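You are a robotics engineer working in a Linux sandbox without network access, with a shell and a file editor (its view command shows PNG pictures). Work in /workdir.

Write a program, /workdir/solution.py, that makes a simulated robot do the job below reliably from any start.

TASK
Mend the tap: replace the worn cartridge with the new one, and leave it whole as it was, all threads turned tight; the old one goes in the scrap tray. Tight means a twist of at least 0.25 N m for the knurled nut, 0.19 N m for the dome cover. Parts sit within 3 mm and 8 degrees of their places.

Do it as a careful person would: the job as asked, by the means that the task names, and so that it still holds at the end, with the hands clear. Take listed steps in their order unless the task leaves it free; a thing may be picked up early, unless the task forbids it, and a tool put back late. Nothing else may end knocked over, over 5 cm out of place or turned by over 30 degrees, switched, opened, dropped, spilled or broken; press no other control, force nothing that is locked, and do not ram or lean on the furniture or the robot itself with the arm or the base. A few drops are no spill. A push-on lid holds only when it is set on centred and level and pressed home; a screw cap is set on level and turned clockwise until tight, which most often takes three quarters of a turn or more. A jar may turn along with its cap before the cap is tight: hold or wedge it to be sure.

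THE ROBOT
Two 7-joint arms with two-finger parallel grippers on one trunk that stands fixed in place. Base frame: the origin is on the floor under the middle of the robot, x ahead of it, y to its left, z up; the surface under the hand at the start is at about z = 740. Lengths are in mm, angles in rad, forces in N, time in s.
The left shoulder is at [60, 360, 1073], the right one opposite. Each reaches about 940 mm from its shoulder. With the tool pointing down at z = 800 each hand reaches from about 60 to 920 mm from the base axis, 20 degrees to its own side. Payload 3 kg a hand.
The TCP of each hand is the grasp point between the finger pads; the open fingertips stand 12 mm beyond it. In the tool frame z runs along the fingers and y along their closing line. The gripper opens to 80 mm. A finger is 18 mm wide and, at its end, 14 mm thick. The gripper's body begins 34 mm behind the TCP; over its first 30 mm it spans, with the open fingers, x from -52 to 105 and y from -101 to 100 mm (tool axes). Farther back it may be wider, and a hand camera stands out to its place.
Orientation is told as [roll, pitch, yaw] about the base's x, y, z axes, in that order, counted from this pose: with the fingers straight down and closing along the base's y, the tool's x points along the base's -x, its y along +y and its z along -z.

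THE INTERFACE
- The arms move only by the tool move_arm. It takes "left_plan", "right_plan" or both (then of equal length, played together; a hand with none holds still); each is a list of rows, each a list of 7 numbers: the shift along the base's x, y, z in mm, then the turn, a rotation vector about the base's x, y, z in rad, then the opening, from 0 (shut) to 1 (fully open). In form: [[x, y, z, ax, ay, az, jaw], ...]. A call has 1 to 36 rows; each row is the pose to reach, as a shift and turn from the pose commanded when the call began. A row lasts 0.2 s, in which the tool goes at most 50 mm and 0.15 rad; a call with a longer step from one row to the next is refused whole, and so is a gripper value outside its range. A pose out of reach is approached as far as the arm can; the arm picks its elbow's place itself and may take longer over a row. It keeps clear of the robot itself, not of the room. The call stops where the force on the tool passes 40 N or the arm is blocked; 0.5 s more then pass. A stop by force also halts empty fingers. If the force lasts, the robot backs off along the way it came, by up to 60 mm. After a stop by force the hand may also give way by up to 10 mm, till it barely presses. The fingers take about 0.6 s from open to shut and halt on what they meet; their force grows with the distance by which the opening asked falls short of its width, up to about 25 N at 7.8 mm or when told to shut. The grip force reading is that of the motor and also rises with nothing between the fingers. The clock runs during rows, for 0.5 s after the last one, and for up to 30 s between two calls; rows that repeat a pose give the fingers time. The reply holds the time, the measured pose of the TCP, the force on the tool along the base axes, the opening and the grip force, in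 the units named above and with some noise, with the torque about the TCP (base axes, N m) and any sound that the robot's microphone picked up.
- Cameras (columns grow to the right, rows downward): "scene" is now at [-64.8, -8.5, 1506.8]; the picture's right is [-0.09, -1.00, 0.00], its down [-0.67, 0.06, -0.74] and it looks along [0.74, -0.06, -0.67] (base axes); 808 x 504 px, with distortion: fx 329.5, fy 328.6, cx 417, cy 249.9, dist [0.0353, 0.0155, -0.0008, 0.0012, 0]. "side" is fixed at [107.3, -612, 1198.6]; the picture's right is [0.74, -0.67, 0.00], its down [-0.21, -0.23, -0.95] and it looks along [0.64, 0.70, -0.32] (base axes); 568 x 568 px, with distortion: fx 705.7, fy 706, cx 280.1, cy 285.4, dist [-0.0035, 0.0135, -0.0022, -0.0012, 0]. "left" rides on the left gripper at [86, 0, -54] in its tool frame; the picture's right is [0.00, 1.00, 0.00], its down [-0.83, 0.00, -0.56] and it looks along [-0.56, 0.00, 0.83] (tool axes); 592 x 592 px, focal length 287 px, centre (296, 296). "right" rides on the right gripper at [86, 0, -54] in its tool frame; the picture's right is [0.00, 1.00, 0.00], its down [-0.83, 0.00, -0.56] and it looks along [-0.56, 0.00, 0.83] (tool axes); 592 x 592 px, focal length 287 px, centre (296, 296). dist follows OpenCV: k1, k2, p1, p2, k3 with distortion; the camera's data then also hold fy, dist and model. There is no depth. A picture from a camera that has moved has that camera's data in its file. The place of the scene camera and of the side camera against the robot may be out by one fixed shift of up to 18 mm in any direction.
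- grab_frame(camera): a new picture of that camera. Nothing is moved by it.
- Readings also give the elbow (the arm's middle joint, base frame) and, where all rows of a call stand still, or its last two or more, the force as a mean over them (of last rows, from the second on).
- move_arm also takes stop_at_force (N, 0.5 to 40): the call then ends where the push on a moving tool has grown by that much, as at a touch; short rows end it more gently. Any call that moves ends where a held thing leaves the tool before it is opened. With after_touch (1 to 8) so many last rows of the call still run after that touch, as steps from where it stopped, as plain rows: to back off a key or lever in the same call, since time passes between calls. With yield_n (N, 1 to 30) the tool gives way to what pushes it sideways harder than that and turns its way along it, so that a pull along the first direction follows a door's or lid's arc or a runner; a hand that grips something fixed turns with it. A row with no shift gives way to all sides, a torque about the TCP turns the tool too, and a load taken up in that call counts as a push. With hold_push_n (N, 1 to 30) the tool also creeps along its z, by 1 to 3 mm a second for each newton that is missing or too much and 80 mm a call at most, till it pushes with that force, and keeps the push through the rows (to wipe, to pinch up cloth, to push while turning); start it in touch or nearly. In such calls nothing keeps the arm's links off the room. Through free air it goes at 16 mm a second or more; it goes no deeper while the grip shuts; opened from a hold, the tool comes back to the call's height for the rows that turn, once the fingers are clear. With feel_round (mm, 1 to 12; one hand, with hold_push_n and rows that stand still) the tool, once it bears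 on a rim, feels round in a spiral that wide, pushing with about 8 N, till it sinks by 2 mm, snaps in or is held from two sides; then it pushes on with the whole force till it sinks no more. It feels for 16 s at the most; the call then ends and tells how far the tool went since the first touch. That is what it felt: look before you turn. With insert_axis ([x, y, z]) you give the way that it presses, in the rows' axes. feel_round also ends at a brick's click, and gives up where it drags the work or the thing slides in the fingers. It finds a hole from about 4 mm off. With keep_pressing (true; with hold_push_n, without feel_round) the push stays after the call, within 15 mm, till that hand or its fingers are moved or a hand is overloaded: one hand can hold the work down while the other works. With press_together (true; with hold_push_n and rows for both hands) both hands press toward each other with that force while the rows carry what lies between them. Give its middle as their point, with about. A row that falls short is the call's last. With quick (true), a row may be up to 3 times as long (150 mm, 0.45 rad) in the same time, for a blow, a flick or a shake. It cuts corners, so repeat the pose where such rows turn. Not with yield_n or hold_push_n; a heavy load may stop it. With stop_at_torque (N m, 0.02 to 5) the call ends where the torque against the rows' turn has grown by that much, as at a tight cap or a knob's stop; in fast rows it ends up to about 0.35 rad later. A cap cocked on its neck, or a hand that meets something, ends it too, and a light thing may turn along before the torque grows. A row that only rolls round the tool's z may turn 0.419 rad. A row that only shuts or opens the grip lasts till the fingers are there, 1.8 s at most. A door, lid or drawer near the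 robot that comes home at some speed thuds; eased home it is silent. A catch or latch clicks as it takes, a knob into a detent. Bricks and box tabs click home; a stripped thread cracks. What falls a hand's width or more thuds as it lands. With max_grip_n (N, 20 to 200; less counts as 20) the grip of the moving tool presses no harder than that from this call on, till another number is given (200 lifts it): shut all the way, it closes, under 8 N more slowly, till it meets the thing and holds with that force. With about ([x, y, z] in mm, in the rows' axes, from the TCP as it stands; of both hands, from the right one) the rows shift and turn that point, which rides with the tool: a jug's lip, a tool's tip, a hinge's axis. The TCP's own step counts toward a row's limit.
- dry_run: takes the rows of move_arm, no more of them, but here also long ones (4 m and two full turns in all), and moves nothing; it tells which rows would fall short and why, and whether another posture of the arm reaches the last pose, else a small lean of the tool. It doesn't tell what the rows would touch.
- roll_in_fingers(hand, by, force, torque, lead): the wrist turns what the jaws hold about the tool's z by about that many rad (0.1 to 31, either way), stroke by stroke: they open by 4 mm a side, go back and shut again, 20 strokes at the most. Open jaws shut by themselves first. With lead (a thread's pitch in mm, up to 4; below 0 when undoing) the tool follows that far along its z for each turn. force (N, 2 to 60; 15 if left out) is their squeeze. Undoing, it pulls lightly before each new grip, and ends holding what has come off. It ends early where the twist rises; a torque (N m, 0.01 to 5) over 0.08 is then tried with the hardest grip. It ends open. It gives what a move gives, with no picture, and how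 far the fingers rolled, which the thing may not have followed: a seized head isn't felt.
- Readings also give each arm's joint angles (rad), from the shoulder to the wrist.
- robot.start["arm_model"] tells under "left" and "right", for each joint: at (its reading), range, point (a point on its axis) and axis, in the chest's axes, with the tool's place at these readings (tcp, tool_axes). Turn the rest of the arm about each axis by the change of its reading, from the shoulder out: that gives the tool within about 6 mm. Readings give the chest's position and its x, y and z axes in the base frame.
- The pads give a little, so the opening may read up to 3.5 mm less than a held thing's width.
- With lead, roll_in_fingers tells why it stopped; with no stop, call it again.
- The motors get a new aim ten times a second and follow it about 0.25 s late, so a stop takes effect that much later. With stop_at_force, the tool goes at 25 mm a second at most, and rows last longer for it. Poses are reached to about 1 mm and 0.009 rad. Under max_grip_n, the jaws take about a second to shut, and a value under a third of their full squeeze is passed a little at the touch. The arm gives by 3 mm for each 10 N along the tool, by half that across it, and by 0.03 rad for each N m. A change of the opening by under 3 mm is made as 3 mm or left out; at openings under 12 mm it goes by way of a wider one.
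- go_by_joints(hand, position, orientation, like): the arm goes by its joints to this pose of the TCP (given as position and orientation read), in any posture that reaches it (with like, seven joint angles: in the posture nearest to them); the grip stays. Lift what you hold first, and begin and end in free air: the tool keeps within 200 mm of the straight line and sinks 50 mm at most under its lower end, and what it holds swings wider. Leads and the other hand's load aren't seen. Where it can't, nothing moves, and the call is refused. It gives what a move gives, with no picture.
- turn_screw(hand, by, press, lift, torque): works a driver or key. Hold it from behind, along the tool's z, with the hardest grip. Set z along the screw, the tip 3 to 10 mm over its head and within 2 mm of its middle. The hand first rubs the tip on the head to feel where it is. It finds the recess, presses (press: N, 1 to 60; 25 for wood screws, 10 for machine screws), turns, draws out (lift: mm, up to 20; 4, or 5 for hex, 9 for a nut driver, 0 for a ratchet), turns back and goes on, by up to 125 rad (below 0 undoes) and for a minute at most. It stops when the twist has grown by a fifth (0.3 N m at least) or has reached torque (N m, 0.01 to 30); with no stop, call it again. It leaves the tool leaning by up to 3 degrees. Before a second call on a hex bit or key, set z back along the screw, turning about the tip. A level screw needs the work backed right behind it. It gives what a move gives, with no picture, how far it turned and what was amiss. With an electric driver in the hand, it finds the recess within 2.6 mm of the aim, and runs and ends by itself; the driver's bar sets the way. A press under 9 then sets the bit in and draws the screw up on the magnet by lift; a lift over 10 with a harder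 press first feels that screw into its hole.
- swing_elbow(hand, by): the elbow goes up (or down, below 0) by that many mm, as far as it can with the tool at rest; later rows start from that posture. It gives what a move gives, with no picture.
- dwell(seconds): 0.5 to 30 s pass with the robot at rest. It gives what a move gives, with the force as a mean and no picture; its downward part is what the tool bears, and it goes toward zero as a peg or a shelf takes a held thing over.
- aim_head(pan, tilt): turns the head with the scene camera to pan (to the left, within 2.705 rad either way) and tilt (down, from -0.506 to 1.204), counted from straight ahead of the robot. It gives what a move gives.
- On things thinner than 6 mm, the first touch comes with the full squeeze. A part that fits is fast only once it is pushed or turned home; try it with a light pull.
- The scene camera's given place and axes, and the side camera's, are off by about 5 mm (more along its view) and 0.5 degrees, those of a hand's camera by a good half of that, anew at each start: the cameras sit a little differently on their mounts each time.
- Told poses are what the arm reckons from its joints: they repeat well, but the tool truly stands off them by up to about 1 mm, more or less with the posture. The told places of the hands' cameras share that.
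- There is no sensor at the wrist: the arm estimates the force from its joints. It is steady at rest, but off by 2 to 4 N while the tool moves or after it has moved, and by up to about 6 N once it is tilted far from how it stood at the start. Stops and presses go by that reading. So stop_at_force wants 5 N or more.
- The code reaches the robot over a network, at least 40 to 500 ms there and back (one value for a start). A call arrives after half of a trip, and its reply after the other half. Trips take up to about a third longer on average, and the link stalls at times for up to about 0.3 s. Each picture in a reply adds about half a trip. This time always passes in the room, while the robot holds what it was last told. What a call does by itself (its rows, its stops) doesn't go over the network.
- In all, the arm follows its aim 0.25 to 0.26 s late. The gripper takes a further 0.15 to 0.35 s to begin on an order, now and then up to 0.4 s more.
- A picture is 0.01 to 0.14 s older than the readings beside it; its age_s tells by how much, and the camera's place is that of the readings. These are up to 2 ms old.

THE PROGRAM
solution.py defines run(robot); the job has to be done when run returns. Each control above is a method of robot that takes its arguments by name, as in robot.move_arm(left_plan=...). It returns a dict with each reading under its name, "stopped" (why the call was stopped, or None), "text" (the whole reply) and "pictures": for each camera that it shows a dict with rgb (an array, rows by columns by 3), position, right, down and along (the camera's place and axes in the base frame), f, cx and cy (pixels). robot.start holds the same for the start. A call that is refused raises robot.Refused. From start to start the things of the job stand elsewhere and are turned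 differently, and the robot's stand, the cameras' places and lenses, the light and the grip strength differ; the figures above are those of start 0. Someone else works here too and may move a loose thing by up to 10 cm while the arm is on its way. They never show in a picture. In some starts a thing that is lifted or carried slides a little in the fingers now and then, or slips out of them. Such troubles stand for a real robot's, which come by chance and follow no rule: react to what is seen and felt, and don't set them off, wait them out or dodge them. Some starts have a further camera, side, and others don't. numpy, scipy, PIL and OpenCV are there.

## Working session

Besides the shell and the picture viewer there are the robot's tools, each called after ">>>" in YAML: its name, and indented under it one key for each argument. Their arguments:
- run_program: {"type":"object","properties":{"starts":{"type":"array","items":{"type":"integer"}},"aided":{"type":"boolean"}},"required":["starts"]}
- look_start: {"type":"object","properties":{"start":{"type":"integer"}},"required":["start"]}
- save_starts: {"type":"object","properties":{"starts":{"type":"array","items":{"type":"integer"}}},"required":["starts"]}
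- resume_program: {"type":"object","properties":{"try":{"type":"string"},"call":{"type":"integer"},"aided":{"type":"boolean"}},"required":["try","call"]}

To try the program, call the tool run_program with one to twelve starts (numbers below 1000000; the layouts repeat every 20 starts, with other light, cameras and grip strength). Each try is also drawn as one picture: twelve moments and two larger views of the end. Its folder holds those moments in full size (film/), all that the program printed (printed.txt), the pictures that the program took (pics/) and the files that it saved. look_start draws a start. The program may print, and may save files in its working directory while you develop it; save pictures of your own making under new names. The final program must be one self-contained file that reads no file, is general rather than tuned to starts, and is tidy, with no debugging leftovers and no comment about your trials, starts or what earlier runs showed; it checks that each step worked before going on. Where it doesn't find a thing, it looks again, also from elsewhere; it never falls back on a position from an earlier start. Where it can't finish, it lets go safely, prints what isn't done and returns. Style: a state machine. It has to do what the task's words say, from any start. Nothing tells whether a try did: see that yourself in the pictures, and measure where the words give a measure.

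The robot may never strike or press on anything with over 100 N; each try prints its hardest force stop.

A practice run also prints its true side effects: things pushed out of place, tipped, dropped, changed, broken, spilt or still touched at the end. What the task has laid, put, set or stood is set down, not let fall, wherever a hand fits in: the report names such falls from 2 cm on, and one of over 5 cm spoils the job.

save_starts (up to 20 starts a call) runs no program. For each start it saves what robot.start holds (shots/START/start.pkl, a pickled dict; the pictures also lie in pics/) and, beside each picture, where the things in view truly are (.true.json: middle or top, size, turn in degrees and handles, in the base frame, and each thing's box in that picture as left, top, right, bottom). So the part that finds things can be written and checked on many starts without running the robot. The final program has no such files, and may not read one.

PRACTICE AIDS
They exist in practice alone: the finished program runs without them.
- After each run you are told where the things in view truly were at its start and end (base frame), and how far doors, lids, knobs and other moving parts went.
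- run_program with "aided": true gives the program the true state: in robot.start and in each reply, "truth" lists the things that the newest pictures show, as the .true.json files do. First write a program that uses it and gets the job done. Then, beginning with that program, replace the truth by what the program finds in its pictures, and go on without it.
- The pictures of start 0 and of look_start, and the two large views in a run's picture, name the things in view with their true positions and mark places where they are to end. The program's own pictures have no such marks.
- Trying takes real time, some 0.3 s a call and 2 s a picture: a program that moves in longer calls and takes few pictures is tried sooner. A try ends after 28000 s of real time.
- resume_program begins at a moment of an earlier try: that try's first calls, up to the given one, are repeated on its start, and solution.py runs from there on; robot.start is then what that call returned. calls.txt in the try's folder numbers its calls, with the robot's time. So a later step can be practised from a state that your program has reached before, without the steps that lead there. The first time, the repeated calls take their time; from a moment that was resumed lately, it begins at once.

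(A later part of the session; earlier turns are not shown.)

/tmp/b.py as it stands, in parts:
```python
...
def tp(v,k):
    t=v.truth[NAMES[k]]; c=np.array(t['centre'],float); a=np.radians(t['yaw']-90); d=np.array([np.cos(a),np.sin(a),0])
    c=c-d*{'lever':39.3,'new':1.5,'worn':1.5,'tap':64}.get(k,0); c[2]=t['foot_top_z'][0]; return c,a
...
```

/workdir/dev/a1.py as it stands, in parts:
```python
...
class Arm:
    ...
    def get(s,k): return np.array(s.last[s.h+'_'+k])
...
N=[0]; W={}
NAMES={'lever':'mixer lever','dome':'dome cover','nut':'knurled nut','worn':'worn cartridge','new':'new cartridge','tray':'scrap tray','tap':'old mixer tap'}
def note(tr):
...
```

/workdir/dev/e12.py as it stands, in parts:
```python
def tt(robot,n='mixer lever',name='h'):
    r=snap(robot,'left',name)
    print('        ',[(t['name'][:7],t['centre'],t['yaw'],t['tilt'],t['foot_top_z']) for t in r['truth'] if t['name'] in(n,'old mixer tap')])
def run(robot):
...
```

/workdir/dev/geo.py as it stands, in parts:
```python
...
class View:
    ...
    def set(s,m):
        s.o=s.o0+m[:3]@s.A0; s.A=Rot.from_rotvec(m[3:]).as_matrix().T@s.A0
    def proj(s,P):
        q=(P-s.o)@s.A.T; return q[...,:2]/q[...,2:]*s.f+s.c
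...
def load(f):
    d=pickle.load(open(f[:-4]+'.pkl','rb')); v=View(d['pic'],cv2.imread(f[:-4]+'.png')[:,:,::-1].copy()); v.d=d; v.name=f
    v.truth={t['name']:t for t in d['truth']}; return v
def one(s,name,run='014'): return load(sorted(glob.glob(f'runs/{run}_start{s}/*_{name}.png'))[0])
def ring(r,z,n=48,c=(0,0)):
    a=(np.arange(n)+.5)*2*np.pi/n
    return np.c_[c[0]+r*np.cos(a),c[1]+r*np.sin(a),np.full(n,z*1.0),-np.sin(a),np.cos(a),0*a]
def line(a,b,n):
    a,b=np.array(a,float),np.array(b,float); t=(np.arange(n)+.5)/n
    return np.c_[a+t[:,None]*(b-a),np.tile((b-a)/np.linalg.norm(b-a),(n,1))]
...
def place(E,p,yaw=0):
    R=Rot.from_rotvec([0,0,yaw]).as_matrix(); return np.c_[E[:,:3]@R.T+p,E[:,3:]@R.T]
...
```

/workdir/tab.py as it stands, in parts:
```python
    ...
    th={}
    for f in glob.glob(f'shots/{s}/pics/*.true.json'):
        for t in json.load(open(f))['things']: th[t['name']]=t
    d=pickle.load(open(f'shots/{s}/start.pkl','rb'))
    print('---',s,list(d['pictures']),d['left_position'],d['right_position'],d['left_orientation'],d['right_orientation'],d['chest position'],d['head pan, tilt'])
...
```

View /workdir/v/m1.png

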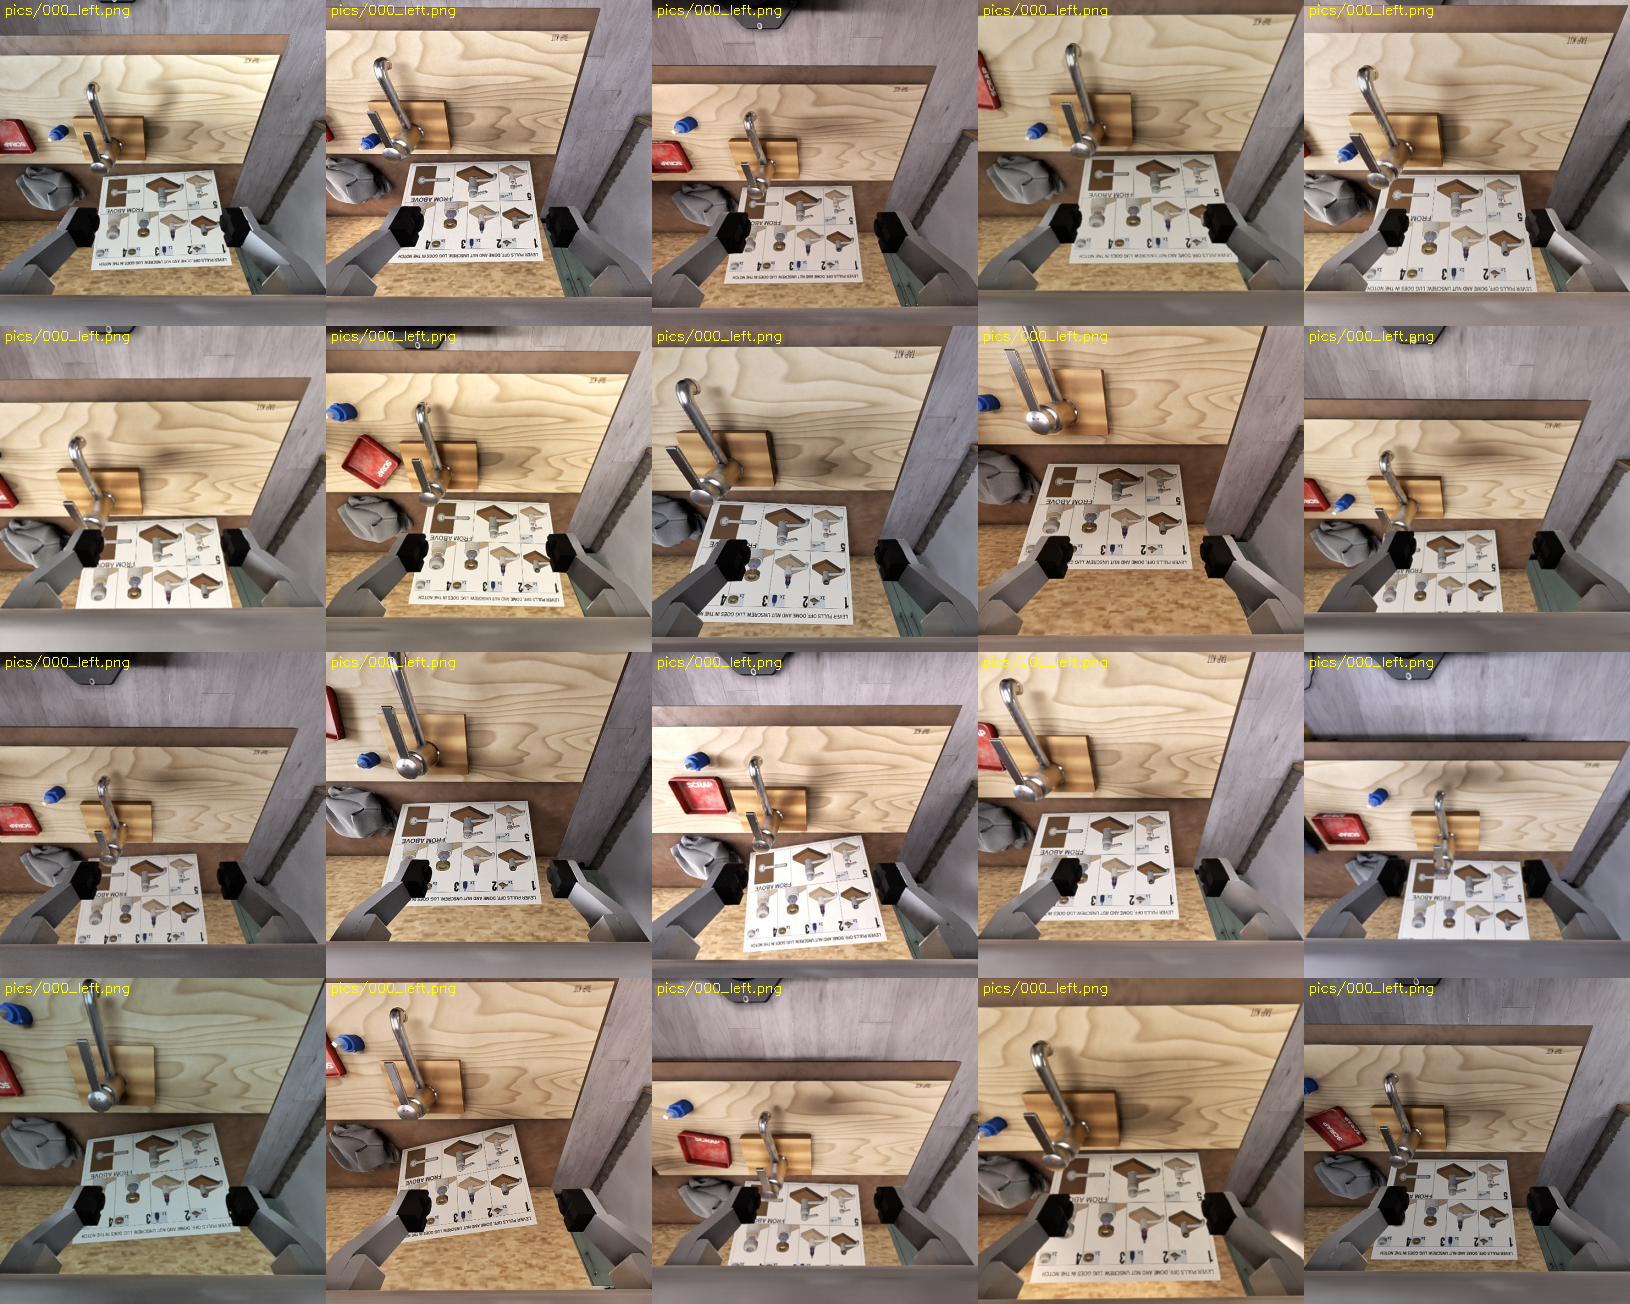

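```bash
cd /workdir && cat > /tmp/d.py <<'E'
import sys; sys.path.insert(0,'dev'); sys.path.insert(0,'/tmp')
from b import *
import json
M=pickle.load(open('/tmp/M2.pkl','rb'))
def col(v,P):
    uv=v.proj(P); ok=(uv.min(1)>2)&(uv[:,0]<589)&(uv[:,1]<380)&((P-v.o)@v.A[2]>10); uv=uv[ok].round().astype(int)
    c=np.log(cv2.GaussianBlur(v.rgb,(0,0),1)[uv[:,1],uv[:,0]].astype(float)+8); return np.c_[c[:,0]-c[:,1],c[:,1]-c[:,2],np.exp(c[:,1])]
g=np.stack(np.meshgrid(np.arange(-50,200,10),np.arange(-330,-130,10)),-1).reshape(-1,2)
def rp(r,z,p,a=0): return place(ring(r,z,40),p,a)[:,:3]
def st(c,ref): 
    if len(c)<10: return ''
    q=np.percentile(c-[*ref[:2],0],[10,50,90],axis=0); return 'u %5.2f %5.2f %5.2f v %5.2f %5.2f %5.2f g %3d'%(*q[:,0],*q[:,1],q[1,2])
for s in (1,2,4,5,6):
    v=one(s,'tap_high'); v.set(M[s][:6]); p,a=tp(v,'tap'); ref=np.median(col(v,place(np.c_[g,np.zeros((len(g),4))],p,a)[:,:3]),0); print('== start',s,'board',ref)
    print('   block',st(col(v,place(np.r_[line((-40,60,32),(70,60,32),20),line((-40,-80,32),(70,-80,32),20)],p,a)[:,:3]),ref))
    for k,r,z,names in (('nut',18.5,14,['nut_on','nut_near']),('dome',20,24,['dome_on','dome_near']),('lever',14,25,['tap_cal','lever_near']),('worn',9,52,['worn_on','worn_parked']),('new',9,52,['new_near']),('tray',35,4,['tray'])):
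        out=[]
        for n in names:
            try: v=one(s,n); v.set(M[s][:6]); p,a=tp(v,k)
            except Exception: continue
            out.append('%-11s '%n+st(col(v,rp(r,z,p)),ref))
        print('  ',' | '.join(out))
    try:
        v=one(s,'nut_near'); p,a=tp(v,'nut'); print('   shaded board',st(col(v,rp(38,0,p)),ref))
    except Exception: pass
E
python /tmp/d.py
```

```text
== start 1 board [  0.13   0.17 191.  ]
   block u  0.05  0.11  0.20 v  0.07  0.14  0.20 g 161
   nut_on      u -0.13  0.04  0.11 v -0.03  0.30  0.45 g 183
   dome_on     u -0.12 -0.09  0.01 v -0.22 -0.20 -0.10 g 141
   tap_cal     u -0.13 -0.09 -0.07 v -0.22 -0.20 -0.17 g 120
   worn_on     u -0.07 -0.01  0.07 v -0.06  0.01  0.07 g 162 | worn_parked u -0.02  0.03  0.15 v -0.01  0.03  0.19 g 104
   new_near    u -0.75 -0.70 -0.09 v -0.98 -0.89 -0.17 g  74
   tray        u -0.00  0.60  0.93 v -0.15 -0.11 -0.08 g  71
== start 2 board [  0.15   0.16 172.  ]
   block u  0.05  0.11  0.22 v  0.07  0.14  0.23 g 154
   nut_on      u -0.09  0.02  0.15 v  0.02  0.27  0.53 g 176 | nut_near    u  0.12  0.14  0.22 v  0.41  0.47  0.67 g  62
   dome_on     u -0.08 -0.07  0.00 v -0.19 -0.16 -0.06 g 133 | dome_near   u -0.09 -0.07 -0.03 v -0.18 -0.16 -0.10 g 129
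   tap_cal     u -0.10 -0.06 -0.03 v -0.18 -0.15 -0.12 g 103 | lever_near  u -0.14 -0.07 -0.02 v -0.18 -0.15 -0.07 g 115
   worn_on     u -0.05  0.01  0.11 v -0.04  0.03  0.11 g 138 | worn_parked u -0.01  0.07  0.12 v  0.02  0.08  0.15 g  85
   new_near    u -0.74 -0.64 -0.07 v -0.92 -0.88 -0.13 g  48
   tray        u  0.02  0.57  0.85 v -0.15 -0.10 -0.09 g  69
   shaded board u  0.06  0.09  0.12 v  0.05  0.08  0.12 g  88
== start 4 board [  0.15   0.21 148.  ]
   block u  0.02  0.11  0.18 v  0.09  0.15  0.22 g 135
   nut_on      u -0.03  0.08  0.14 v  0.15  0.33  0.51 g 101 | nut_near    u  0.11  0.15  0.21 v  0.36  0.48  0.60 g  45
   dome_on     u -0.13 -0.08  0.01 v -0.23 -0.21 -0.05 g 111 | dome_near   u -0.13 -0.09 -0.07 v -0.24 -0.20 -0.13 g 135
   tap_cal     u -0.13 -0.08 -0.05 v -0.23 -0.20 -0.15 g  63 | lever_near  u -0.14 -0.08 -0.06 v -0.24 -0.21 -0.13 g 101
   worn_on     u -0.09 -0.02  0.06 v -0.08 -0.00  0.07 g 132 | worn_parked u -0.11 -0.06  0.09 v -0.13 -0.07  0.09 g 192
   new_near    u -0.75 -0.58 -0.12 v -0.93 -0.72 -0.19 g 113
   tray        u -0.04  0.36  0.60 v -0.21 -0.11 -0.09 g 132
   shaded board u  0.03  0.06  0.11 v  0.01  0.05  0.11 g  93
== start 5 board [  0.11   0.2  201.  ]
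   block u  0.04  0.12  0.19 v  0.08  0.14  0.22 g 170
   nut_on      u -0.11  0.05  0.12 v  0.06  0.32  0.45 g 173 | nut_near    u  0.09  0.12  0.18 v  0.37  0.44  0.63 g  73
   dome_on     u -0.11 -0.09  0.01 v -0.21 -0.19 -0.07 g 147 | dome_near   u -0.11 -0.09 -0.03 v -0.22 -0.19 -0.11 g 151
   tap_cal     u -0.11 -0.08 -0.07 v -0.21 -0.20 -0.17 g 121 | lever_near  u -0.11 -0.09 -0.06 v -0.21 -0.19 -0.13 g 132
   worn_on     u -0.06 -0.01  0.08 v -0.07 -0.00  0.08 g 169 | worn_parked u -0.04  0.03  0.14 v -0.02  0.04  0.16 g 108
   new_near    u -0.66 -0.59 -0.09 v -0.88 -0.84 -0.18 g  87
   tray        u  0.00  0.50  0.78 v -0.18 -0.12 -0.10 g  89
   shaded board u  0.05  0.07  0.09 v  0.03  0.06  0.09 g 104
== start 6 board [  0.11   0.21 205.  ]
   block u  0.05  0.12  0.22 v  0.10  0.15  0.25 g 169
   nut_on      u -0.11  0.04  0.15 v  0.01  0.30  0.52 g 193 | nut_near    u  0.07  0.14  0.18 v  0.33  0.43  0.58 g  85
   dome_on     u -0.07 -0.05  0.03 v -0.16 -0.14 -0.05 g 111 | dome_near   u -0.07 -0.05 -0.01 v -0.17 -0.15 -0.06 g 139
   tap_cal     u -0.09 -0.05 -0.02 v -0.19 -0.14 -0.11 g 116 | lever_near  u -0.10 -0.06 -0.02 v -0.21 -0.16 -0.08 g 123
   worn_on     u -0.06  0.01  0.10 v -0.09  0.03  0.11 g 195 | worn_parked u  0.00  0.08  0.16 v  0.04  0.10  0.19 g  89
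   new_near    u -0.62 -0.59 -0.07 v -0.94 -0.81 -0.13 g  74
   tray        u  0.09  0.63  0.99 v -0.14 -0.05 -0.01 g  50
   shaded board u  0.03  0.08  0.12 v  0.03  0.09  0.13 g 133
```

```bash
cd /workdir && ls runs/014_start2/pics | head -12; cat runs/014_start2/pics/$(ls runs/014_start2/pics | grep left.json | sed -n 3p); echo; head -8 runs/014_start2/calls.txt | cut -c1-200; du -sh runs/014_start2; df -h /workdir | tail -1; grep -h "feel\|felt" runs/*/printed.txt | head -5 | cut -c1-400
```

```text
000_left.json
000_left.png
000_right.json
000_right.png
000_scene.json
000_scene.png
000_side.json
000_side.png
001_scene.json
001_scene.png
005_left.json
005_left.png
{"position": [627.3, 112.1, 1034.7], "right": [-0.9322, 0.3621, 0.0014], "down": [0.2993, 0.7683, 0.5659], "along": [0.2038, 0.5279, -0.8245], "f": 287.1, "cx": 296.0, "cy": 296.0, "age_s": 0.047}
1 0.1 s grab_frame
2 3.5 s move_arm
3 6.6 s move_arm
4 6.7 s grab_frame
5 9.5 s move_arm
6 9.5 s grab_frame
7 13.3 s move_arm
8 16.3 s move_arm
69M	runs/014_start2
/dev/vda        252G  2.1G   80G   3% /
```

```bash
cd /workdir && cat > src/p0_head.py <<'E'
"""Replace the worn cartridge of a mixer tap and put the tap together again.

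The program is a state machine (class Job).  Things are found by laying edge
and colour models of the kit's parts over the pictures.  Lengths are in mm,
angles in rad, forces in N.  A part's own frame has its origin in the middle of
its foot and its x axis along its lug, handle or spout.
"""
from dataclasses import dataclass, field
from enum import Enum, auto

import cv2
import numpy as np
from scipy.spatial.transform import Rotation

UP = np.array([0.0, 0.0, 1.0])
TABLE_HEIGHT = 740.0
BOARD_THICKNESS = 12.0


class Trouble(Exception):
    """A step did not work; the state machine decides how to go on."""


# ------------------------------------------------------------------ geometry

def turned(yaw):
    return Rotation.from_rotvec([0.0, 0.0, yaw]).as_matrix()


def heading(yaw):
    return np.array([np.cos(yaw), np.sin(yaw), 0.0])


def wrapped(angle):
    return (angle + np.pi) % (2 * np.pi) - np.pi


def at_height(point, z):
    return np.array([point[0], point[1], z], float)


def apart(a, b):
    """Horizontal distance between two points."""
    return float(np.hypot(a[0] - b[0], a[1] - b[1]))


def span(half, step):
    count = int(round(half / step))
    return np.arange(-count, count + 1) * step


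def lattice(xs, ys, zs=(0.0,)):
    return np.stack(np.meshgrid(xs, ys, zs), -1).reshape(-1, 3).astype(float)


@dataclass
class Pose:
    position: np.ndarray
    axes: np.ndarray

    @property
    def yaw(self):
        return float(np.arctan2(self.axes[1, 0], self.axes[0, 0]))

    @property
    def tilt(self):
        return float(np.arccos(np.clip(self.axes[2, 2], -1, 1)))

    def outward(self, points):
        """From this frame into the base frame."""
        return np.asarray(points, float) @ self.axes.T + self.position

    def inward(self, points):
        """From the base frame into this frame."""
        return (np.asarray(points, float) - self.position) @ self.axes

    def times(self, other):
        return Pose(self.outward(other.position), self.axes @ other.axes)

    def seen_from(self, frame):
        return Pose(frame.inward(self.position), frame.axes.T @ self.axes)

    def nudged(self, change):
        """Shifted by change[:3] and turned by change[3:], in the base's axes."""
        return Pose(self.position + change[:3],
                    Rotation.from_rotvec(change[3:6]).as_matrix() @ self.axes)

E
cat > src/p1_kit.py <<'E'

# ------------------------------------------------------------------- the kit

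def ring(radius, z, count=40, centre=(0.0, 0.0)):
    """Edge points of a level circle: rows of a point and its tangent."""
    a = (np.arange(count) + 0.5) * 2 * np.pi / count
    return np.c_[centre[0] + radius * np.cos(a), centre[1] + radius * np.sin(a),
                 np.full(count, z), -np.sin(a), np.cos(a), np.zeros(count)]


def line(start, end, count):
    start, way = np.array(start, float), np.subtract(end, start)
    share = (np.arange(count)[:, None] + 0.5) / count
    return np.c_[start + share * way, np.tile(way / np.linalg.norm(way), (count, 1))]


def path(corners, count):
    return np.vstack([line(a, b, count) for a, b in zip(corners, corners[1:])])


def rectangle(x0, x1, half_y, z, count):
    return path([(x0, -half_y, z), (x1, -half_y, z), (x1, half_y, z),
                 (x0, half_y, z), (x0, -half_y, z)], count)


@dataclass
class Shape:
    """What a camera sees of a thing, in the thing's own frame."""
    edges: np.ndarray
    solids: list = field(default_factory=list)   # tubes: inner and outer radius, foot, top
    skins: list = field(default_factory=list)    # pairs of a material and points on it

    def raised(self, z):
        return Shape(self.edges + [0, 0, z, 0, 0, 0],
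                     [(a, b, foot + z, top + z) for a, b, foot, top in self.solids],
                     [(material, points[:, :3] + z * UP) for material, points in self.skins])

    def __add__(self, other):
        return Shape(np.vstack([self.edges, other.edges]), self.solids + other.solids,
                     self.skins + other.skins)

    def visible(self, points, eye):
        rays = eye - points[:, :3]
        rays /= np.linalg.norm(rays, axis=1, keepdims=True)
        probes = points[:, None, :3] + rays[:, None] * np.arange(1.5, 150, 1.5)[:, None]
        radius, z = np.hypot(probes[..., 0], probes[..., 1]), probes[..., 2]
        free = np.ones(len(points), bool)
        for inner, outer, foot, top in self.solids:
            free &= ~((radius > inner) & (radius < outer - 0.4)
                      & (z > foot + 0.4) & (z < top - 0.4)).any(1)
        return free

    def seen_from(self, eye):
        """The shape without what it hides of itself from this point."""
        skins = [(material, points[self.visible(points, eye)]) for material, points in self.skins]
        return Shape(self.edges[self.visible(self.edges, eye)], self.solids,
                     [skin for skin in skins if len(skin[1])])


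@dataclass
class Part:
    name: str
    shape: Shape
    width: float            # where the fingers take it
    radius: float
    height: float
    grip: float             # TCP above its foot
    seat: float             # its foot above the tap's foot when it is home
    key: Shape = None       # what tells which way it points
    turns: float = 0.0      # length of its thread
    tight: float = 0.0      # twist that the task asks for, N m


def cartridge(name, material):
    lug = path([(17.4, -3.4, 37), (20.3, -3.4, 37), (20.3, 3.4, 37), (17.4, 3.4, 37)], 3)
    stem = rectangle(-4.45, 4.45, 4.45, 71.5, 4)
    solids = [(-1, 17.4, 0, 38), (-1, 12.3, 37, 52), (-1, 5, 51, 71)]
    body = Shape(np.vstack([ring(17.4, 38), ring(12.3, 52, 28), ring(17.3, 0)]), solids,
                 [(material, np.vstack([ring(15, 38, 10), ring(9, 52, 8)]))])
    key = Shape(np.vstack([lug, lug, stem]), solids,
                [(material, line((19, -3, 37), (19, 3, 37), 3))])
    return Part(name, body, width=24.5, radius=20, height=72, grip=52, seat=78, key=key)


HANDLE_LENGTH = 100.0
LEVER = Part(
    'lever',
    Shape(ring(20, 23, 48), [(-1, 20, 0, 23), (-1, 10, 22, 25)], [('chrome', ring(14, 25, 12))]),
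    width=44, radius=22, height=34, grip=15, seat=133,
    key=Shape(np.vstack([ring(1.8, 26.6, 8, (8, 4)), ring(1.8, 26.6, 8, (8, -4)),
                         line((25, 8.4, 22.8), (99, 8.1, 34.4), 12),
                         line((25, -8.4, 22.8), (99, -8.1, 34.4), 12),
                         line((99, -8, 34.4), (99, 8, 34.4), 4)]),
              skins=[('chrome', line((30, 0, 24), (95, 0, 34), 6))]))
DOME = Part(
    'dome cover',
    Shape(np.vstack([ring(26, 21.3), ring(14.25, 25.1), ring(27.5, 0)]),
          [(14.7, 27.5, 0, 19), (14.7, 20, 18, 24.5)], [('chrome', ring(20, 24, 12))]),
    width=55, radius=28, height=25, grip=15, seat=104, turns=2, tight=0.19)
NUT = Part(
    'knurled nut',
    Shape(np.vstack([ring(23.75, 14.2), ring(12.9, 14.2), ring(24.2, 0)]),
          [(13.3, 24.2, 0, 14)], [('brass', ring(18.5, 14, 12))]),
    width=48.5, radius=25, height=14, grip=13.5, seat=106, turns=3, tight=0.25)
WORN = cartridge('worn cartridge', 'beige')
NEW = cartridge('new cartridge', 'blue')
PITCH = 1.5

BLOCK_HEIGHT = 32.0
BLOCK = Shape(rectangle(-55, 84.7, 99.8, BLOCK_HEIGHT, 20), [(-1, 27.3, 30, 104)],
              [('oak', lattice((-35, 15, 65), (-80, -55, 55, 80), (BLOCK_HEIGHT,)))])
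BODY = Shape(np.vstack([ring(27.1, 104), ring(20.9, 115), ring(18.7, 115.5)]),
             [(18.9, 20.9, 103, 115)])
COLLAR_HEIGHT = 116.0
SPOUT_LENGTH = 175.0
SPOUT_HEIGHT = 100.0
TRAY = Shape(rectangle(-64, 64, 54, 28, 12), skins=[('red', lattice((-45, 0, 45), (-35, 0, 35), (15,)))])


def whole(part):
    return part.shape + part.key if part.key else part.shape


def tap_shape(stack):
    """The tap on its block with these parts in their places."""
    shape = BLOCK + BODY
    for part in stack:
        seated = whole(part).raised(part.seat)
        if part.turns:
            seated.solids = [(-1, *solid[1:]) for solid in seated.solids]
        shape = shape + Shape(seated.edges, seated.solids,
                              seated.skins if part is stack[-1] else [])
    return shape

E
cat > src/p2_sight.py <<'E'

# --------------------------------------------------------------------- sight

# Materials by their tint, which is (log R/G, log G/B) less that of the board.
MATERIALS = {
    'board': lambda u, v: (abs(u - 0.04) < 0.13) & (abs(v - 0.04) < 0.11),
    'beige': lambda u, v: (abs(u - 0.04) < 0.2) & (abs(v - 0.04) < 0.2),
    'oak': lambda u, v: (u > 0.02) & (u < 0.35) & (v > 0.07) & (v < 0.35),
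    'brass': lambda u, v: (u < 0.3) & (v > 0.2),
    'chrome': lambda u, v: (u > -0.25) & (u < 0.03) & (v > -0.36) & (v < -0.07),
    'blue': lambda u, v: (u < -0.25) & (v < -0.42),
    'red': lambda u, v: (u > 0.25) & (v < 0.08),
}
HAND_COVERS_FROM_ROW = 530


class View:
    """A picture with its camera.  `mount` corrects the camera's told place and axes."""

    def __init__(self, picture, on_hand, mount=np.zeros(6), board_tint=np.zeros(2)):
        self.rgb = np.asarray(picture['rgb'])
        self.told = Pose(np.array(picture['position'], float),
                         Rotation.from_matrix(np.c_[picture['right'], picture['down'],
                                                    picture['along']]).as_matrix())
        self.focal = np.array([picture['f'], picture.get('fy', picture['f'])])
        self.centre = np.array([picture['cx'], picture['cy']])
        self.distortion = picture.get('dist')
        rows, columns = self.rgb.shape[:2]
        self.size = np.array([columns, HAND_COVERS_FROM_ROW if on_hand else rows])
        smooth = cv2.GaussianBlur(self.rgb.astype(np.float32), (0, 0), 0.7)
        self.lab = cv2.cvtColor(smooth / 255, cv2.COLOR_RGB2Lab)
        self.log = np.log(smooth + 8)
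        self.tint = cv2.GaussianBlur(-np.diff(self.log, axis=2), (0, 0), 0.8) - board_tint
        self.grains = {}
        self.remount(mount)

    def remount(self, mount):
        self.camera = self.told.times(Pose(mount[:3], Rotation.from_rotvec(mount[3:]).as_matrix()))

    def project(self, points):
        local = self.camera.inward(points)
        flat = local[..., :2] / np.maximum(local[..., 2:], 1.0)
        if self.distortion is not None:
            k1, k2, p1, p2, k3 = self.distortion
            x, y = flat[..., :1], flat[..., 1:]
            r2 = np.minimum(x * x + y * y, 4.0)
            flat = flat * (1 + r2 * (k1 + r2 * (k2 + r2 * k3))) + np.concatenate(
                [2 * p1 * x * y + p2 * (r2 + 2 * x * x), p1 * (r2 + 2 * y * y) + 2 * p2 * x * y], -1)
        return flat * self.focal + self.centre

    def project_edges(self, points, tangents):
        pixels = self.project(points)
        along = self.project(points + 0.1 * tangents) - pixels
        return pixels, along / (np.linalg.norm(along, axis=-1, keepdims=True) + 1e-9)

    def shows(self, pixels, margin=0):
        return ((pixels >= margin) & (pixels <= self.size - 1 - margin)).all(-1)

    def sample(self, image, pixels):
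        index = np.rint(np.clip(pixels, 0, self.size - 1)).astype(int)
        return image[index[..., 1], index[..., 0]]

    def made_of(self, material, points):
        pixels = self.project(points)
        tint = self.sample(self.tint, pixels)
        return MATERIALS[material](tint[..., 0], tint[..., 1]) & self.shows(pixels)

    def usual_tint(self, points):
        """The tint of the brighter half of these points."""
        pixels = self.project(points)
        pixels = pixels[self.shows(pixels)]
        if len(pixels) < 20:
            return np.zeros(2)
        light = self.sample(self.log, pixels).sum(1)
        return np.median(self.sample(self.tint, pixels)[light >= np.median(light)], axis=0)

    def grain(self, blur):
        """Each pixel's edge direction as a complex number of twice its angle."""
        blur = round(max(blur, 0.5) * 2) / 2
        if blur not in self.grains:
            red, green, blue = cv2.split(cv2.GaussianBlur(self.log, (0, 0), blur))
            doubled, power = 0, (0.02 / (0.5 + blur)) ** 2
            for channel in ((red + green + blue) / 3, red - green, green - blue):
                gx, gy = (cv2.Sobel(channel, cv2.CV_32F, *order) / 8 for order in ((1, 0), (0, 1)))
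                doubled, power = doubled + (gy - 1j * gx) ** 2, power + gx * gx + gy * gy
            self.grains[blur] = doubled / power
        return self.grains[blur]

    def nearest_edges(self, points, tangents, reach):
        """Where the picture has an edge across each model point: place, normal, weight."""
        pixels, along = self.project_edges(points, tangents)
        normals = along[:, ::-1] * [1, -1]
        steps = span(reach + 1, 0.5)
        profile = 0
        for side in (-1.5, 0.0, 1.5):
            probes = (pixels + side * along)[:, None] + steps[:, None] * normals[:, None]
            probes = np.clip(probes, -10, 2000).astype(np.float32)
            profile = profile + cv2.remap(self.lab, probes[..., 0], probes[..., 1], cv2.INTER_LINEAR) / 3
        slope = np.linalg.norm((profile[:, 2:] - profile[:, :-2]) * [1, 1.5, 1.5], axis=2)
        before, here, after, steps = slope[:, :-2], slope[:, 1:-1], slope[:, 2:], steps[2:-2]
        merit = ((here >= before) & (here > after)) * np.minimum(here, 12) * np.exp(-(steps / reach) ** 2)
        best = merit.argmax(1)
        a, b, c = (values[np.arange(len(best)), best] for values in (before, here, after))
        offset = steps[best] + np.clip(0.25 * (a - c) / np.minimum(a - 2 * b + c, -1e-6), -0.5, 0.5)
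        found = (merit.max(1) > 0) & (b > 1.0) & self.shows(pixels, reach + 2)
        return pixels + offset[:, None] * normals, normals, found * np.minimum(b / 6, 1)


def skin_match(view, shape, positions, axes):
    """The share of a shape's coloured points that look right, for each position."""
    shares = [view.made_of(material, positions[:, None] + points[:, :3] @ axes.T).mean(1)
              for material, points in shape.skins]
    return np.mean(shares, axis=0) if shares else np.ones(len(positions))


def edge_match(view, shape, positions, axes, blur):
    """How well the picture's edges run along the shape's, up to 1, for each position."""
    pixels, along = view.project_edges(positions[:, None] + shape.edges[:, :3] @ axes.T,
                                       shape.edges[:, 3:] @ axes.T)
    direction = (along[..., 0] - 1j * along[..., 1]) ** 2
    return ((view.sample(view.grain(blur), pixels) * direction).real * view.shows(pixels)).mean(1)


def match(view, shape, pose):
    """Edge and colour match of a shape at one pose."""
    shape, place = shape.seen_from(pose.inward(view.camera.position)), pose.position[None]
    return (float(edge_match(view, shape, place, pose.axes, 0.5)[0]),
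            float(skin_match(view, shape, place, pose.axes)[0]))


def sweep(view, shape, positions, rotations, step, count=1):
    """The best few of all these poses of a shape; the positions lie `step` apart."""
    middle = positions.mean(0)
    blur = 0.4 * step * view.focal[0] / np.linalg.norm(middle - view.camera.position)
    scored = []
    for axes in rotations:
        seen = shape.seen_from(Pose(middle, axes).inward(view.camera.position))
        skin = skin_match(view, seen, positions, axes)
        likely = np.flatnonzero(skin >= 0.6 * skin.max())
        likely = likely[np.argsort(-skin[likely], kind='stable')[:20000]]
        score = edge_match(view, seen, positions[likely], axes, blur) + 0.4 * skin[likely]
        scored += [(score[i], positions[likely[i]], axes) for i in np.argsort(-score)[:20 * count]]
    best = []
    for _, position, axes in sorted(scored, key=lambda entry: -entry[0]):
        if all(np.linalg.norm(position - pose.position) > 4 * step for pose in best):
            best.append(Pose(position, axes))
            if len(best) == count:
                break
    return best


def adjust(layout, spread, reaches=(5, 4, 3, 2, 2)):
    """Robust least squares on edges.

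    layout(change) yields (view, edges, pose) for a change of the unknowns, and
    `spread` tells how far each unknown may be off.  Returns the best change.
    """
    spread = np.asarray(spread, float)
    free = np.eye(len(spread))[spread > 0] * spread
    state = np.zeros(len(free))
    for reach in reaches:
        targets = [view.nearest_edges(pose.outward(edges[:, :3]), edges[:, 3:] @ pose.axes.T, reach)
                   for view, edges, pose in layout(state @ free)]

        def misses(values):
            return np.concatenate([((view.project(pose.outward(edges[:, :3])) - places) * normals).sum(1)
                                   for (view, edges, pose), (places, normals, _)
                                   in zip(layout(values @ free), targets)])

        miss = misses(state)
        slopes = np.stack([(misses(state + 1e-3 * unit) - miss) * 1e3 for unit in np.eye(len(free))], 1)
        trust = np.concatenate([target[2] for target in targets])
        step = np.zeros(len(free))
        for _ in range(6):
            weight = trust * np.clip(1 - ((miss + slopes @ step) / max(0.8 * reach, 1.5)) ** 2, 0, 1) ** 2
            step = -np.linalg.solve(slopes.T @ (slopes * weight[:, None]) + np.eye(len(free)),
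                                    slopes.T @ (weight * miss) + state)
        state = state + step
    return state @ free


def refine(view, shape, pose, spread):
    """The pose near this one at which the shape fits the picture best."""
    edges = shape.seen_from(pose.inward(view.camera.position)).edges
    return pose.nudged(adjust(lambda change: [(view, edges, pose.nudged(change))], spread))


def calibrate(views, shape, pose, height_spread):
    """From several views of one thing: the camera's mount and the thing's pose."""
    edges = [shape.seen_from(pose.inward(view.camera.position)).edges for view in views]

    def layout(change):
        for view, seen in zip(views, edges):
            view.remount(change[6:])
            yield view, seen, pose.nudged(change)

    change = adjust(layout, [5, 5, height_spread, 0, 0, 0.05] + [3] * 3 + [0.005] * 3,
                    reaches=(12, 10, 8, 6, 4, 3, 2, 2))
    for view in views:
        view.remount(change[6:])
    return change[6:], pose.nudged(change)


def all_yaws(step, within=np.pi, about=0.0):
    return [turned(about + yaw) for yaw in span(within, step)]


def find_flat(view, shape, centre, half, step, rotations, height_spread=0.3, count=3):
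    """The best (match, pose) of a shape that stands at the centre's height, or None."""
    positions = centre + lattice(span(half, step), span(half, step))
    positions = positions[view.shows(view.project(positions + shape.edges[:, 2].mean() * UP))]
    if not len(positions):
        return None
    spread = [step + 2, step + 2, height_spread, 0, 0, 0.1 * (len(rotations) > 1)]
    found = []
    for pose in sweep(view, shape, positions, rotations, step, count):
        pose = refine(view, shape, pose, spread)
        found.append((match(view, shape, pose), pose))
    return max(found, key=lambda entry: entry[0][0] + 0.4 * entry[0][1])


def find_standing(view, part, centre, half):
    """The pose of a part that stands upright within `half` of this point, or None."""
    found = find_flat(view, part.shape, centre, half, 2.0 if half > 20 else 1.0, [np.eye(3)])
    if not found or found[0][0] < 0.4 or found[0][1] < 0.4:
        return None
    pose = found[1]
    if part.key:
        pose, = sweep(view, part.key, pose.position[None], all_yaws(0.035), 0.7)
        pose = refine(view, whole(part), pose, [1, 1, 0.3, 0, 0, 0.05])
    return pose


def find_held(view, part, hand, expected):
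    """A held part's pose in the hand's frame, or None.  It may have slid or tipped."""
    shape, best = whole(part), None
    pivot = expected.outward(part.grip * UP)
    for slide, lean in ((3, 0.0), (14, 0.42)):
        slides = lattice(span(slide, 1.5), (0,), span(slide, 1.5)) @ hand.axes.T
        rotations = [hand.axes @ Rotation.from_rotvec([0, angle, 0]).as_matrix() @ expected.axes
                     for angle in span(lean, 0.07)]
        gripped, = sweep(view, shape.raised(-part.grip), hand.outward(pivot) + slides, rotations, 1.5)
        gripped = refine(view, shape.raised(-part.grip), gripped,
                         [2, 2, 2, 0.03, 0.03, 0.05 * bool(part.key)])
        pose = gripped.times(Pose(-part.grip * UP, np.eye(3)))
        quality = match(view, shape, pose)[0]
        if best is None or quality > best[0] + 0.05:
            best = quality, pose
    return best[1].seen_from(hand) if best[0] > 0.3 else None

E
cat > dev/lib.py <<'E'
import glob,pickle,time,json,sys
for _f in sorted(glob.glob('/workdir/src/p[0-9]*.py')): exec(compile(open(_f).read(),_f,'exec'),globals())
np.set_printoptions(precision=2,suppress=True,linewidth=170)
PARTS={'lever':LEVER,'dome':DOME,'nut':NUT,'worn':WORN,'new':NEW}
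TN={'lever':'mixer lever','dome':'dome cover','nut':'knurled nut','worn':'worn cartridge','new':'new cartridge','tray':'scrap tray','tap':'old mixer tap'}
def tpose(truth,k):
    t={t['name']:t for t in truth}[TN[k]]; c=np.array(t['centre'],float); a=np.radians(t['yaw']-90)
    c=c-heading(a)*{'lever':39.3,'new':1.5,'worn':1.5,'tap':64}.get(k,0); c[2]=t['foot_top_z'][0]; return Pose(c,turned(a))
def load(f,mount=np.zeros(6),tint=np.zeros(2)):
    d=pickle.load(open(f[:-4]+'.pkl','rb')); v=View(dict(d['pic'],rgb=cv2.imread(f[:-4]+'.png')[:,:,::-1].copy()),True,mount,tint); v.d=d; v.name=f; v.truth=d['truth']
    v.hand=Pose(np.array(d['pos']),Rotation.from_euler('xyz',d['ori']).as_matrix()); return v
def draw(v,shape,pose,h=150,sc=1.5,txt=''):
    im=cv2.resize(v.rgb,None,fx=sc,fy=sc,interpolation=cv2.INTER_CUBIC)
    E=shape.seen_from(pose.inward(v.camera.position)).edges; U=v.project(pose.outward(E[:,:3]))
    for u in U:
        if np.abs(u).max()<2000: cv2.circle(im,tuple(((u+.5)*sc-.5).round().astype(int)),1,(0,255,0),-1)
    c=np.clip((np.median(U,0)*sc).astype(int),0,int(500*sc)); im=cv2.copyMakeBorder(im,h,h,h,h,0)[c[1]:c[1]+2*h,c[0]:c[0]+2*h].copy()
    cv2.putText(im,txt,(3,12),0,0.4,(255,255,0),1); return im
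def sheet(ims,cols,f='/workdir/v/m1.png'):
    ims=list(ims)
    while len(ims)%cols: ims.append(ims[0]*0)
    cv2.imwrite(f,np.vstack([np.hstack(ims[i:i+cols]) for i in range(0,len(ims),cols)])[:,:,::-1])
def diff(p,t): return np.r_[p.position-t.position,np.degrees(wrapped(p.yaw-t.yaw))]
E
cat > /tmp/t1.py <<'E'
import sys; sys.path.insert(0,'/workdir/dev')
from lib import *
full=tap_shape([WORN,NUT,DOME,LEVER])
for s in range(20):
    d=pickle.load(open(f'shots/{s}/start.pkl','rb')); truth=[t for f in glob.glob(f'shots/{s}/pics/*.true.json') for t in json.load(open(f))['things']]
    out=''
    for cam in ('left','right','scene'):
        t0=time.time(); v=View(d['pictures'][cam],cam!='scene'); c=np.array([600,0,752.])
        v.tint-=v.usual_tint(c+lattice(span(200,10),span(450,10)))
        r=find_flat(v,full,c,380,6,all_yaws(0.1),8)
        out+=' | %s %s %s %.1fs'%(cam,np.array(r[0]),diff(r[1],tpose(truth,'tap')).round(0),time.time()-t0)
    print(s,out)
E
time python /tmp/t1.py
```

```text
Still running in the background as job /tmp/bash_jobs.1000/e3a9a0717ca4 (pid 2554).
```

```bash
cat /tmp/bash_jobs.1000/e3a9a0717ca4/stdout; kill -- -$(cat /tmp/bash_jobs.1000/e3a9a0717ca4/pid); cd /workdir; sed -i 's/range(20)/range(1)/' /tmp/t1.py; timeout 200 python -m cProfile -s tottime /tmp/t1.py | head -20
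```

```text
0  | left [0.59 0.83] [-2. -3. -2.  0.] 7.9s | right [0.2  0.92] [ 229. -120.    7.  -90.] 4.4s | scene [0.29 0.88] [ -3.   4.  -0. -47.] 13.5s
1  | left [0.6  0.77] [-4. -5. -1. -0.] 7.1s | right [0.24 0.81] [ 242.  -93.    3. -138.] 4.6s | scene [0.37 0.72] [-0. -1.  3.  0.] 15.4s
2  | left [0.53 0.81] [-1. -5.  3.  0.] 10.4s | right [0.19 0.88] [ 282. -137.    1. -124.] 4.7s | scene [0.44 0.72] [ 3. -7.  7. -1.] 14.9s
3  | left [0.56 0.8 ] [-6.  1. -1.  1.] 9.2s | right [0.18 0.97] [ 304. -132.   -3. -145.] 4.2s | scene [0.26 0.91] [ 20.   1.   2. -40.] 14.9s
4  | left [0.33 0.63] [  0.   1.  -1. 175.] 8.8s | right [0.54 0.69] [-2.  1.  4. -0.] 6.2s | scene [0.3 0.8] [  13. -293.    0.  -81.] 17.1s
5  | left [0.32 0.93] [ -19. -134.   -3.  179.] 9.8s | right [0.59 0.94] [-2. -1.  2. -0.] 6.0s | scene [0.33 1.  ] [  -3.    3.    1. -178.] 14.7s
6  | left [0.57 0.83] [ 2. -3. -1. -0.] 8.3s | right [0.53 0.88] [ 3.  3. -3.  0.] 9.1s | scene [0.41 0.92] [22.  9.  1.  0.] 19.3s
7  | left [0.72 0.53] [ 1. -3.  3. -1.] 5.9s | right [0.54 0.78] [-2.  1.  6. -0.] 5.7s | scene [0.38 0.83] [ 8.  2.  1. -0.] 13.0s
8  | left [0.69 0.87] [-3. -5.  2. -0.] 6.8s | right [0.26 0.77] [ 286.  -55.    0. -107.] 6.1s | scene [0.34 0.77] [145. 118.   1. -31.] 15.1s
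9  | left [0.27 0.92] [ -17. -127.   -4. -168.] 8.9s | right [0.21 0.86] [ 56. -22.  -1.  79.] 4.4s | scene [0.34 0.75] [ 197.   -6.   -7. -177.] 13.9s
10  | left [0.52 0.64] [ 3. -5. -2. -0.] 9.0s | right [0.5  0.86] [-1.  1.  3.  0.] 9.8s | scene [0.37 0.72] [ 8. 10.  8.  0.] 23.7s
11  | left [0.67 0.85] [ 1.  0. -5. -1.] 7.0s | right [0.54 0.81] [1. 0. 2. 0.] 11.3s | scene [0.36 0.9 ] [ 15. -42.  -1.  73.] 23.7s
12  | left [0.59 0.47] [-0. -4.  3.  0.] 6.8s | right [0.2  0.91] [ 324.  -70.    4. -123.] 5.0s | scene [0.27 0.75] [ 186.   -3.    0. -158.] 13.3s
13  | left [0.63 0.72] [ 1. -0. -4. -0.] 6.3s | right [0.21 0.67] [181. -61.  -9. -80.] 4.4s | scene [0.3 1. ] [ -2.  -6.  -2. 179.] 15.2s
14  | left [0.48 0.64] [ 3.  1. -5. -0.] 8.1s | right [0.21 0.7 ] [ 207. -184.    1. -127.] 5.1s | scene [0.29 0.75] [ 188.  -23.   -6. -176.] 12.8s
15  | left [0.62 0.83] [-0.  1. -1. -0.] 7.1s | right [0.59 0.86] [-1.  3.  0. -0.] 6.6s | scene [0.42 0.72] [ 2.  8. 13.  0.] 14.5s
16  | left [0.63 0.85] [-3.  1.  3. -0.] 8.6s | right [0.15 0.97] [207. -52.  -3. 104.] 4.7s | scene [0.44 0.97] [ 6.  8. -5. -0.] 17.4s
17  | left [0.52 0.69] [ 4.  1. -5.  0.] 7.6s | right [0.26 0.72] [ 196. -114.    1.  -86.] 5.3s | scene [0.36 0.78] [5. 8. 6. 0.] 12.1s
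18  | left [0.58 0.47] [-1. -3.  6.  1.] 5.4s | right [0.5  0.66] [ 1. -2. -0. -0.] 5.9s | scene [0.38 0.78] [ 23. -57. -13. -91.] 12.4s
19  | left [0.6  0.77] [ 0. -3. -3. -1.] 8.3s | right [0.55 1.  ] [-2. -3. -4.  0.] 7.1s | scene [0.34 0.97] [ -6.   3.   5. -47.] 13.9s
0  | left [0.59 0.83] [-2. -3. -2.  0.] 7.7s | right [0.2  0.92] [ 229. -120.    7.  -90.] 4.6s | scene [0.29 0.88] [ -3.   4.  -0. -47.] 13.3s
         625138 function calls (610435 primitive calls) in 26.048 seconds

   Ordered by: internal time

   ncalls  tottime  percall  cumtime  percall filename:lineno(function)
     1311    9.105    0.007   12.155    0.009 p2_sight.py:40(project)
    14217    3.445    0.000    3.445    0.000 {method 'reduce' of 'numpy.ufunc' objects}
     1518    3.051    0.002    3.053    0.002 p0_head.py:73(inward)
      798    2.225    0.003    3.556    0.004 p2_sight.py:59(sample)
      198    2.121    0.011   17.679    0.089 p2_sight.py:116(edge_match)
     1248    1.082    0.001    1.082    0.001 _methods.py:98(_clip)
      843    0.957    0.001    2.824    0.003 p2_sight.py:56(shows)
      243    0.880    0.004   12.088    0.050 p2_sight.py:51(project_edges)
      828    0.844    0.001    0.947    0.001 p1_kit.py:42(visible)
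      198    0.674    0.003    6.606    0.033 p2_sight.py:109(skin_match)
     1287    0.243    0.000    1.556    0.001 _linalg.py:2623(norm)
     1233    0.238    0.000    0.238    0.000 {method 'astype' of 'numpy.ndarray' objects}
        3    0.130    0.043   25.294    8.431 p2_sight.py:131(sweep)
      396    0.124    0.000    0.124    0.000 p2_sight.py:10(<lambda>)bash: kill: (-2554) - No such process
```

```bash
cd /workdir && python - <<'E'
s=open('src/p2_sight.py').read()
a=s.index('def find_standing(')
s=s[:a]+'''def find_patches(view, material, length, width, centre, half, count):
    """Poses of the level rectangles of this material that stand out best round a point."""
    cell, rim = 4.0, 20.0
    steps = span(half, cell)
    points = centre + lattice(steps, steps)
    mask = view.made_of(material, points).reshape(len(steps), -1).astype(np.float32)
    reach = span(np.hypot(length, width) / 2 + rim, cell)
    best, yaws = np.zeros(mask.shape), np.zeros(mask.shape)
    for yaw in np.arange(0, np.pi, 0.08):
        local = abs(lattice(reach, reach) @ turned(yaw))
        beyond = np.maximum(local[:, 0] - length / 2, local[:, 1] - width / 2).reshape(len(reach), -1)
        inside, around = beyond < 0, (beyond > 0) & (beyond < rim)
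        score = cv2.filter2D(mask, -1, inside / inside.sum() - around / around.sum())
        yaws[score > best] = yaw
        best = np.maximum(best, score)
    best, patches = best.ravel(), []
    while len(patches) < count and best.max() > 0.2:
        top = best.argmax()
        patches.append(Pose(points[top], turned(yaws.ravel()[top])))
        best[np.linalg.norm(points - points[top], axis=1) < 60] = 0
    return patches


def best_of(found):
    found = [entry for entry in found if entry]
    return max(found, key=lambda entry: entry[0][0] + 0.4 * entry[0][1]) if found else None


def find_tap(view, stack, centre, half):
    """The tap's pose within `half` of this point on the board, or None."""
    shape, found = tap_shape(stack), []
    for patch in find_patches(view, 'oak', 140, 200, centre + BLOCK_HEIGHT * UP, half + 130, 2):
        for yaw in (patch.yaw, patch.yaw + np.pi):
            axis = at_height(patch.position - 15 * heading(yaw), centre[2])
            found.append(find_flat(view, shape, axis, 24, 3.0, all_yaws(0.05, 0.25, yaw), 4, 1))
    found = best_of(found)
    return found[1] if found and found[0][0] > 0.4 else None


def track_tap(view, stack, last):
    """The tap's pose if it is about where it was, else None."""
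    shape = tap_shape(stack)
    found = find_flat(view, shape, last.position, 6, 1.0, all_yaws(0.02, 0.08, last.yaw), count=1)
    return found[1] if found and found[0][0] > 0.4 else None


def find_tray(view, centre, half):
    """The tray's pose within `half` of this point on the board, or None."""
    for patch in find_patches(view, 'red', 130, 110, centre + 20 * UP, half + 90, 2):
        rotations = all_yaws(0.05, 0.15, patch.yaw) + all_yaws(0.05, 0.15, patch.yaw + np.pi / 2)
        found = find_flat(view, TRAY, at_height(patch.position, centre[2]), 18, 3.0, rotations, count=1)
        if found and found[0][0] > 0.4 and found[0][1] > 0.4:
            return found[1]
    return None


'''+s[a:]
s=s.replace("    return max(found, key=lambda entry: entry[0][0] + 0.4 * entry[0][1])\n\n\ndef find_patches","    return best_of(found)\n\n\ndef find_patches")
open('src/p2_sight.py','w').write(s)
E
cat > /tmp/t1.py <<'E'
import sys; sys.path.insert(0,'/workdir/dev')
from lib import *
st=[WORN,NUT,DOME,LEVER]
for s in range(20):
    d=pickle.load(open(f'shots/{s}/start.pkl','rb')); truth=[t for f in glob.glob(f'shots/{s}/pics/*.true.json') for t in json.load(open(f))['things']]
    out='';t0=time.time()
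    for cam in ('left','right','scene'):
        v=View(d['pictures'][cam],cam!='scene'); c=np.array([600,0,752.])
        v.tint-=v.usual_tint(c+lattice(span(200,10),span(450,10)))
        r=find_tap(v,st,c,380)
        out+=' | %s %s'%(cam[0],(round(match(v,tap_shape(st),r)[0],2),diff(r,tpose(truth,'tap')).round(0).astype(int).tolist()) if r else None)
        r=find_tray(v,c,400); out+=' T%s'%(int(apart(r.position,tpose(truth,'tray').position)) if r else '-')
    print(s,out,'%.1fs'%(time.time()-t0),flush=True)
E
time timeout 550 python /tmp/t1.py
```

```text
0  | l None T22 | r None T6 | s None T5 2.6s
1  | l (0.6, [-4, -5, -1, 0]) T- | r None T4 | s None T4 2.5s
2  | l (0.54, [-1, -5, 3, 0]) T20 | r None T3 | s (0.45, [5, -7, 5, 0]) T12 2.5s
3  | l None T- | r None T8 | s None T25 2.3s
4  | l None T- | r None T5 | s None T2 2.5s
5  | l None T- | r None T3 | s None T5 2.5s
6  | l None T1 | r (0.53, [3, 2, -3, 0]) T2 | s (0.41, [21, 9, 2, 0]) T22 2.6s
7  | l (0.72, [2, -3, 3, -1]) T- | r (0.55, [-2, 1, 6, 0]) T1 | s None T3 2.5s
8  | l None T- | r None T3 | s (0.42, [12, 5, 10, 0]) T24 2.4s
9  | l None T- | r None T3 | s None T24 2.6s
10  | l (0.51, [3, -5, -2, 0]) T12 | r None T1 | s None T15 2.5s
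11  | l None T- | r None T2 | s None T7 2.4s
12  | l None T5 | r None T5 | s None T17 2.4s
13  | l (0.63, [1, 0, -4, 0]) T- | r None T6 | s (0.44, [0, -6, -3, 0]) T5 2.2s
14  | l (0.48, [2, 1, -5, 0]) T10 | r None T4 | s None T29 2.6s
15  | l (0.62, [0, 1, -1, 0]) T- | r (0.59, [-1, 3, 0, 0]) T3 | s None T13 2.5s
16  | l None T- | r None T- | s (0.45, [5, 8, -4, 0]) T12 2.3s
17  | l (0.53, [4, 1, -5, 0]) T6 | r None T5 | s None T12 2.4s
18  | l None T- | r None T3 | s (0.41, [-7, 0, 4, 0]) T4 2.4s
19  | l (0.6, [0, -3, -3, -1]) T5 | r (0.55, [-2, -3, -4, 0]) T7 | s (0.5, [-5, 4, 4, 0]) T3 2.7s
real	0m49.833s
user	0m49.904s
sys	0m0.191s
```

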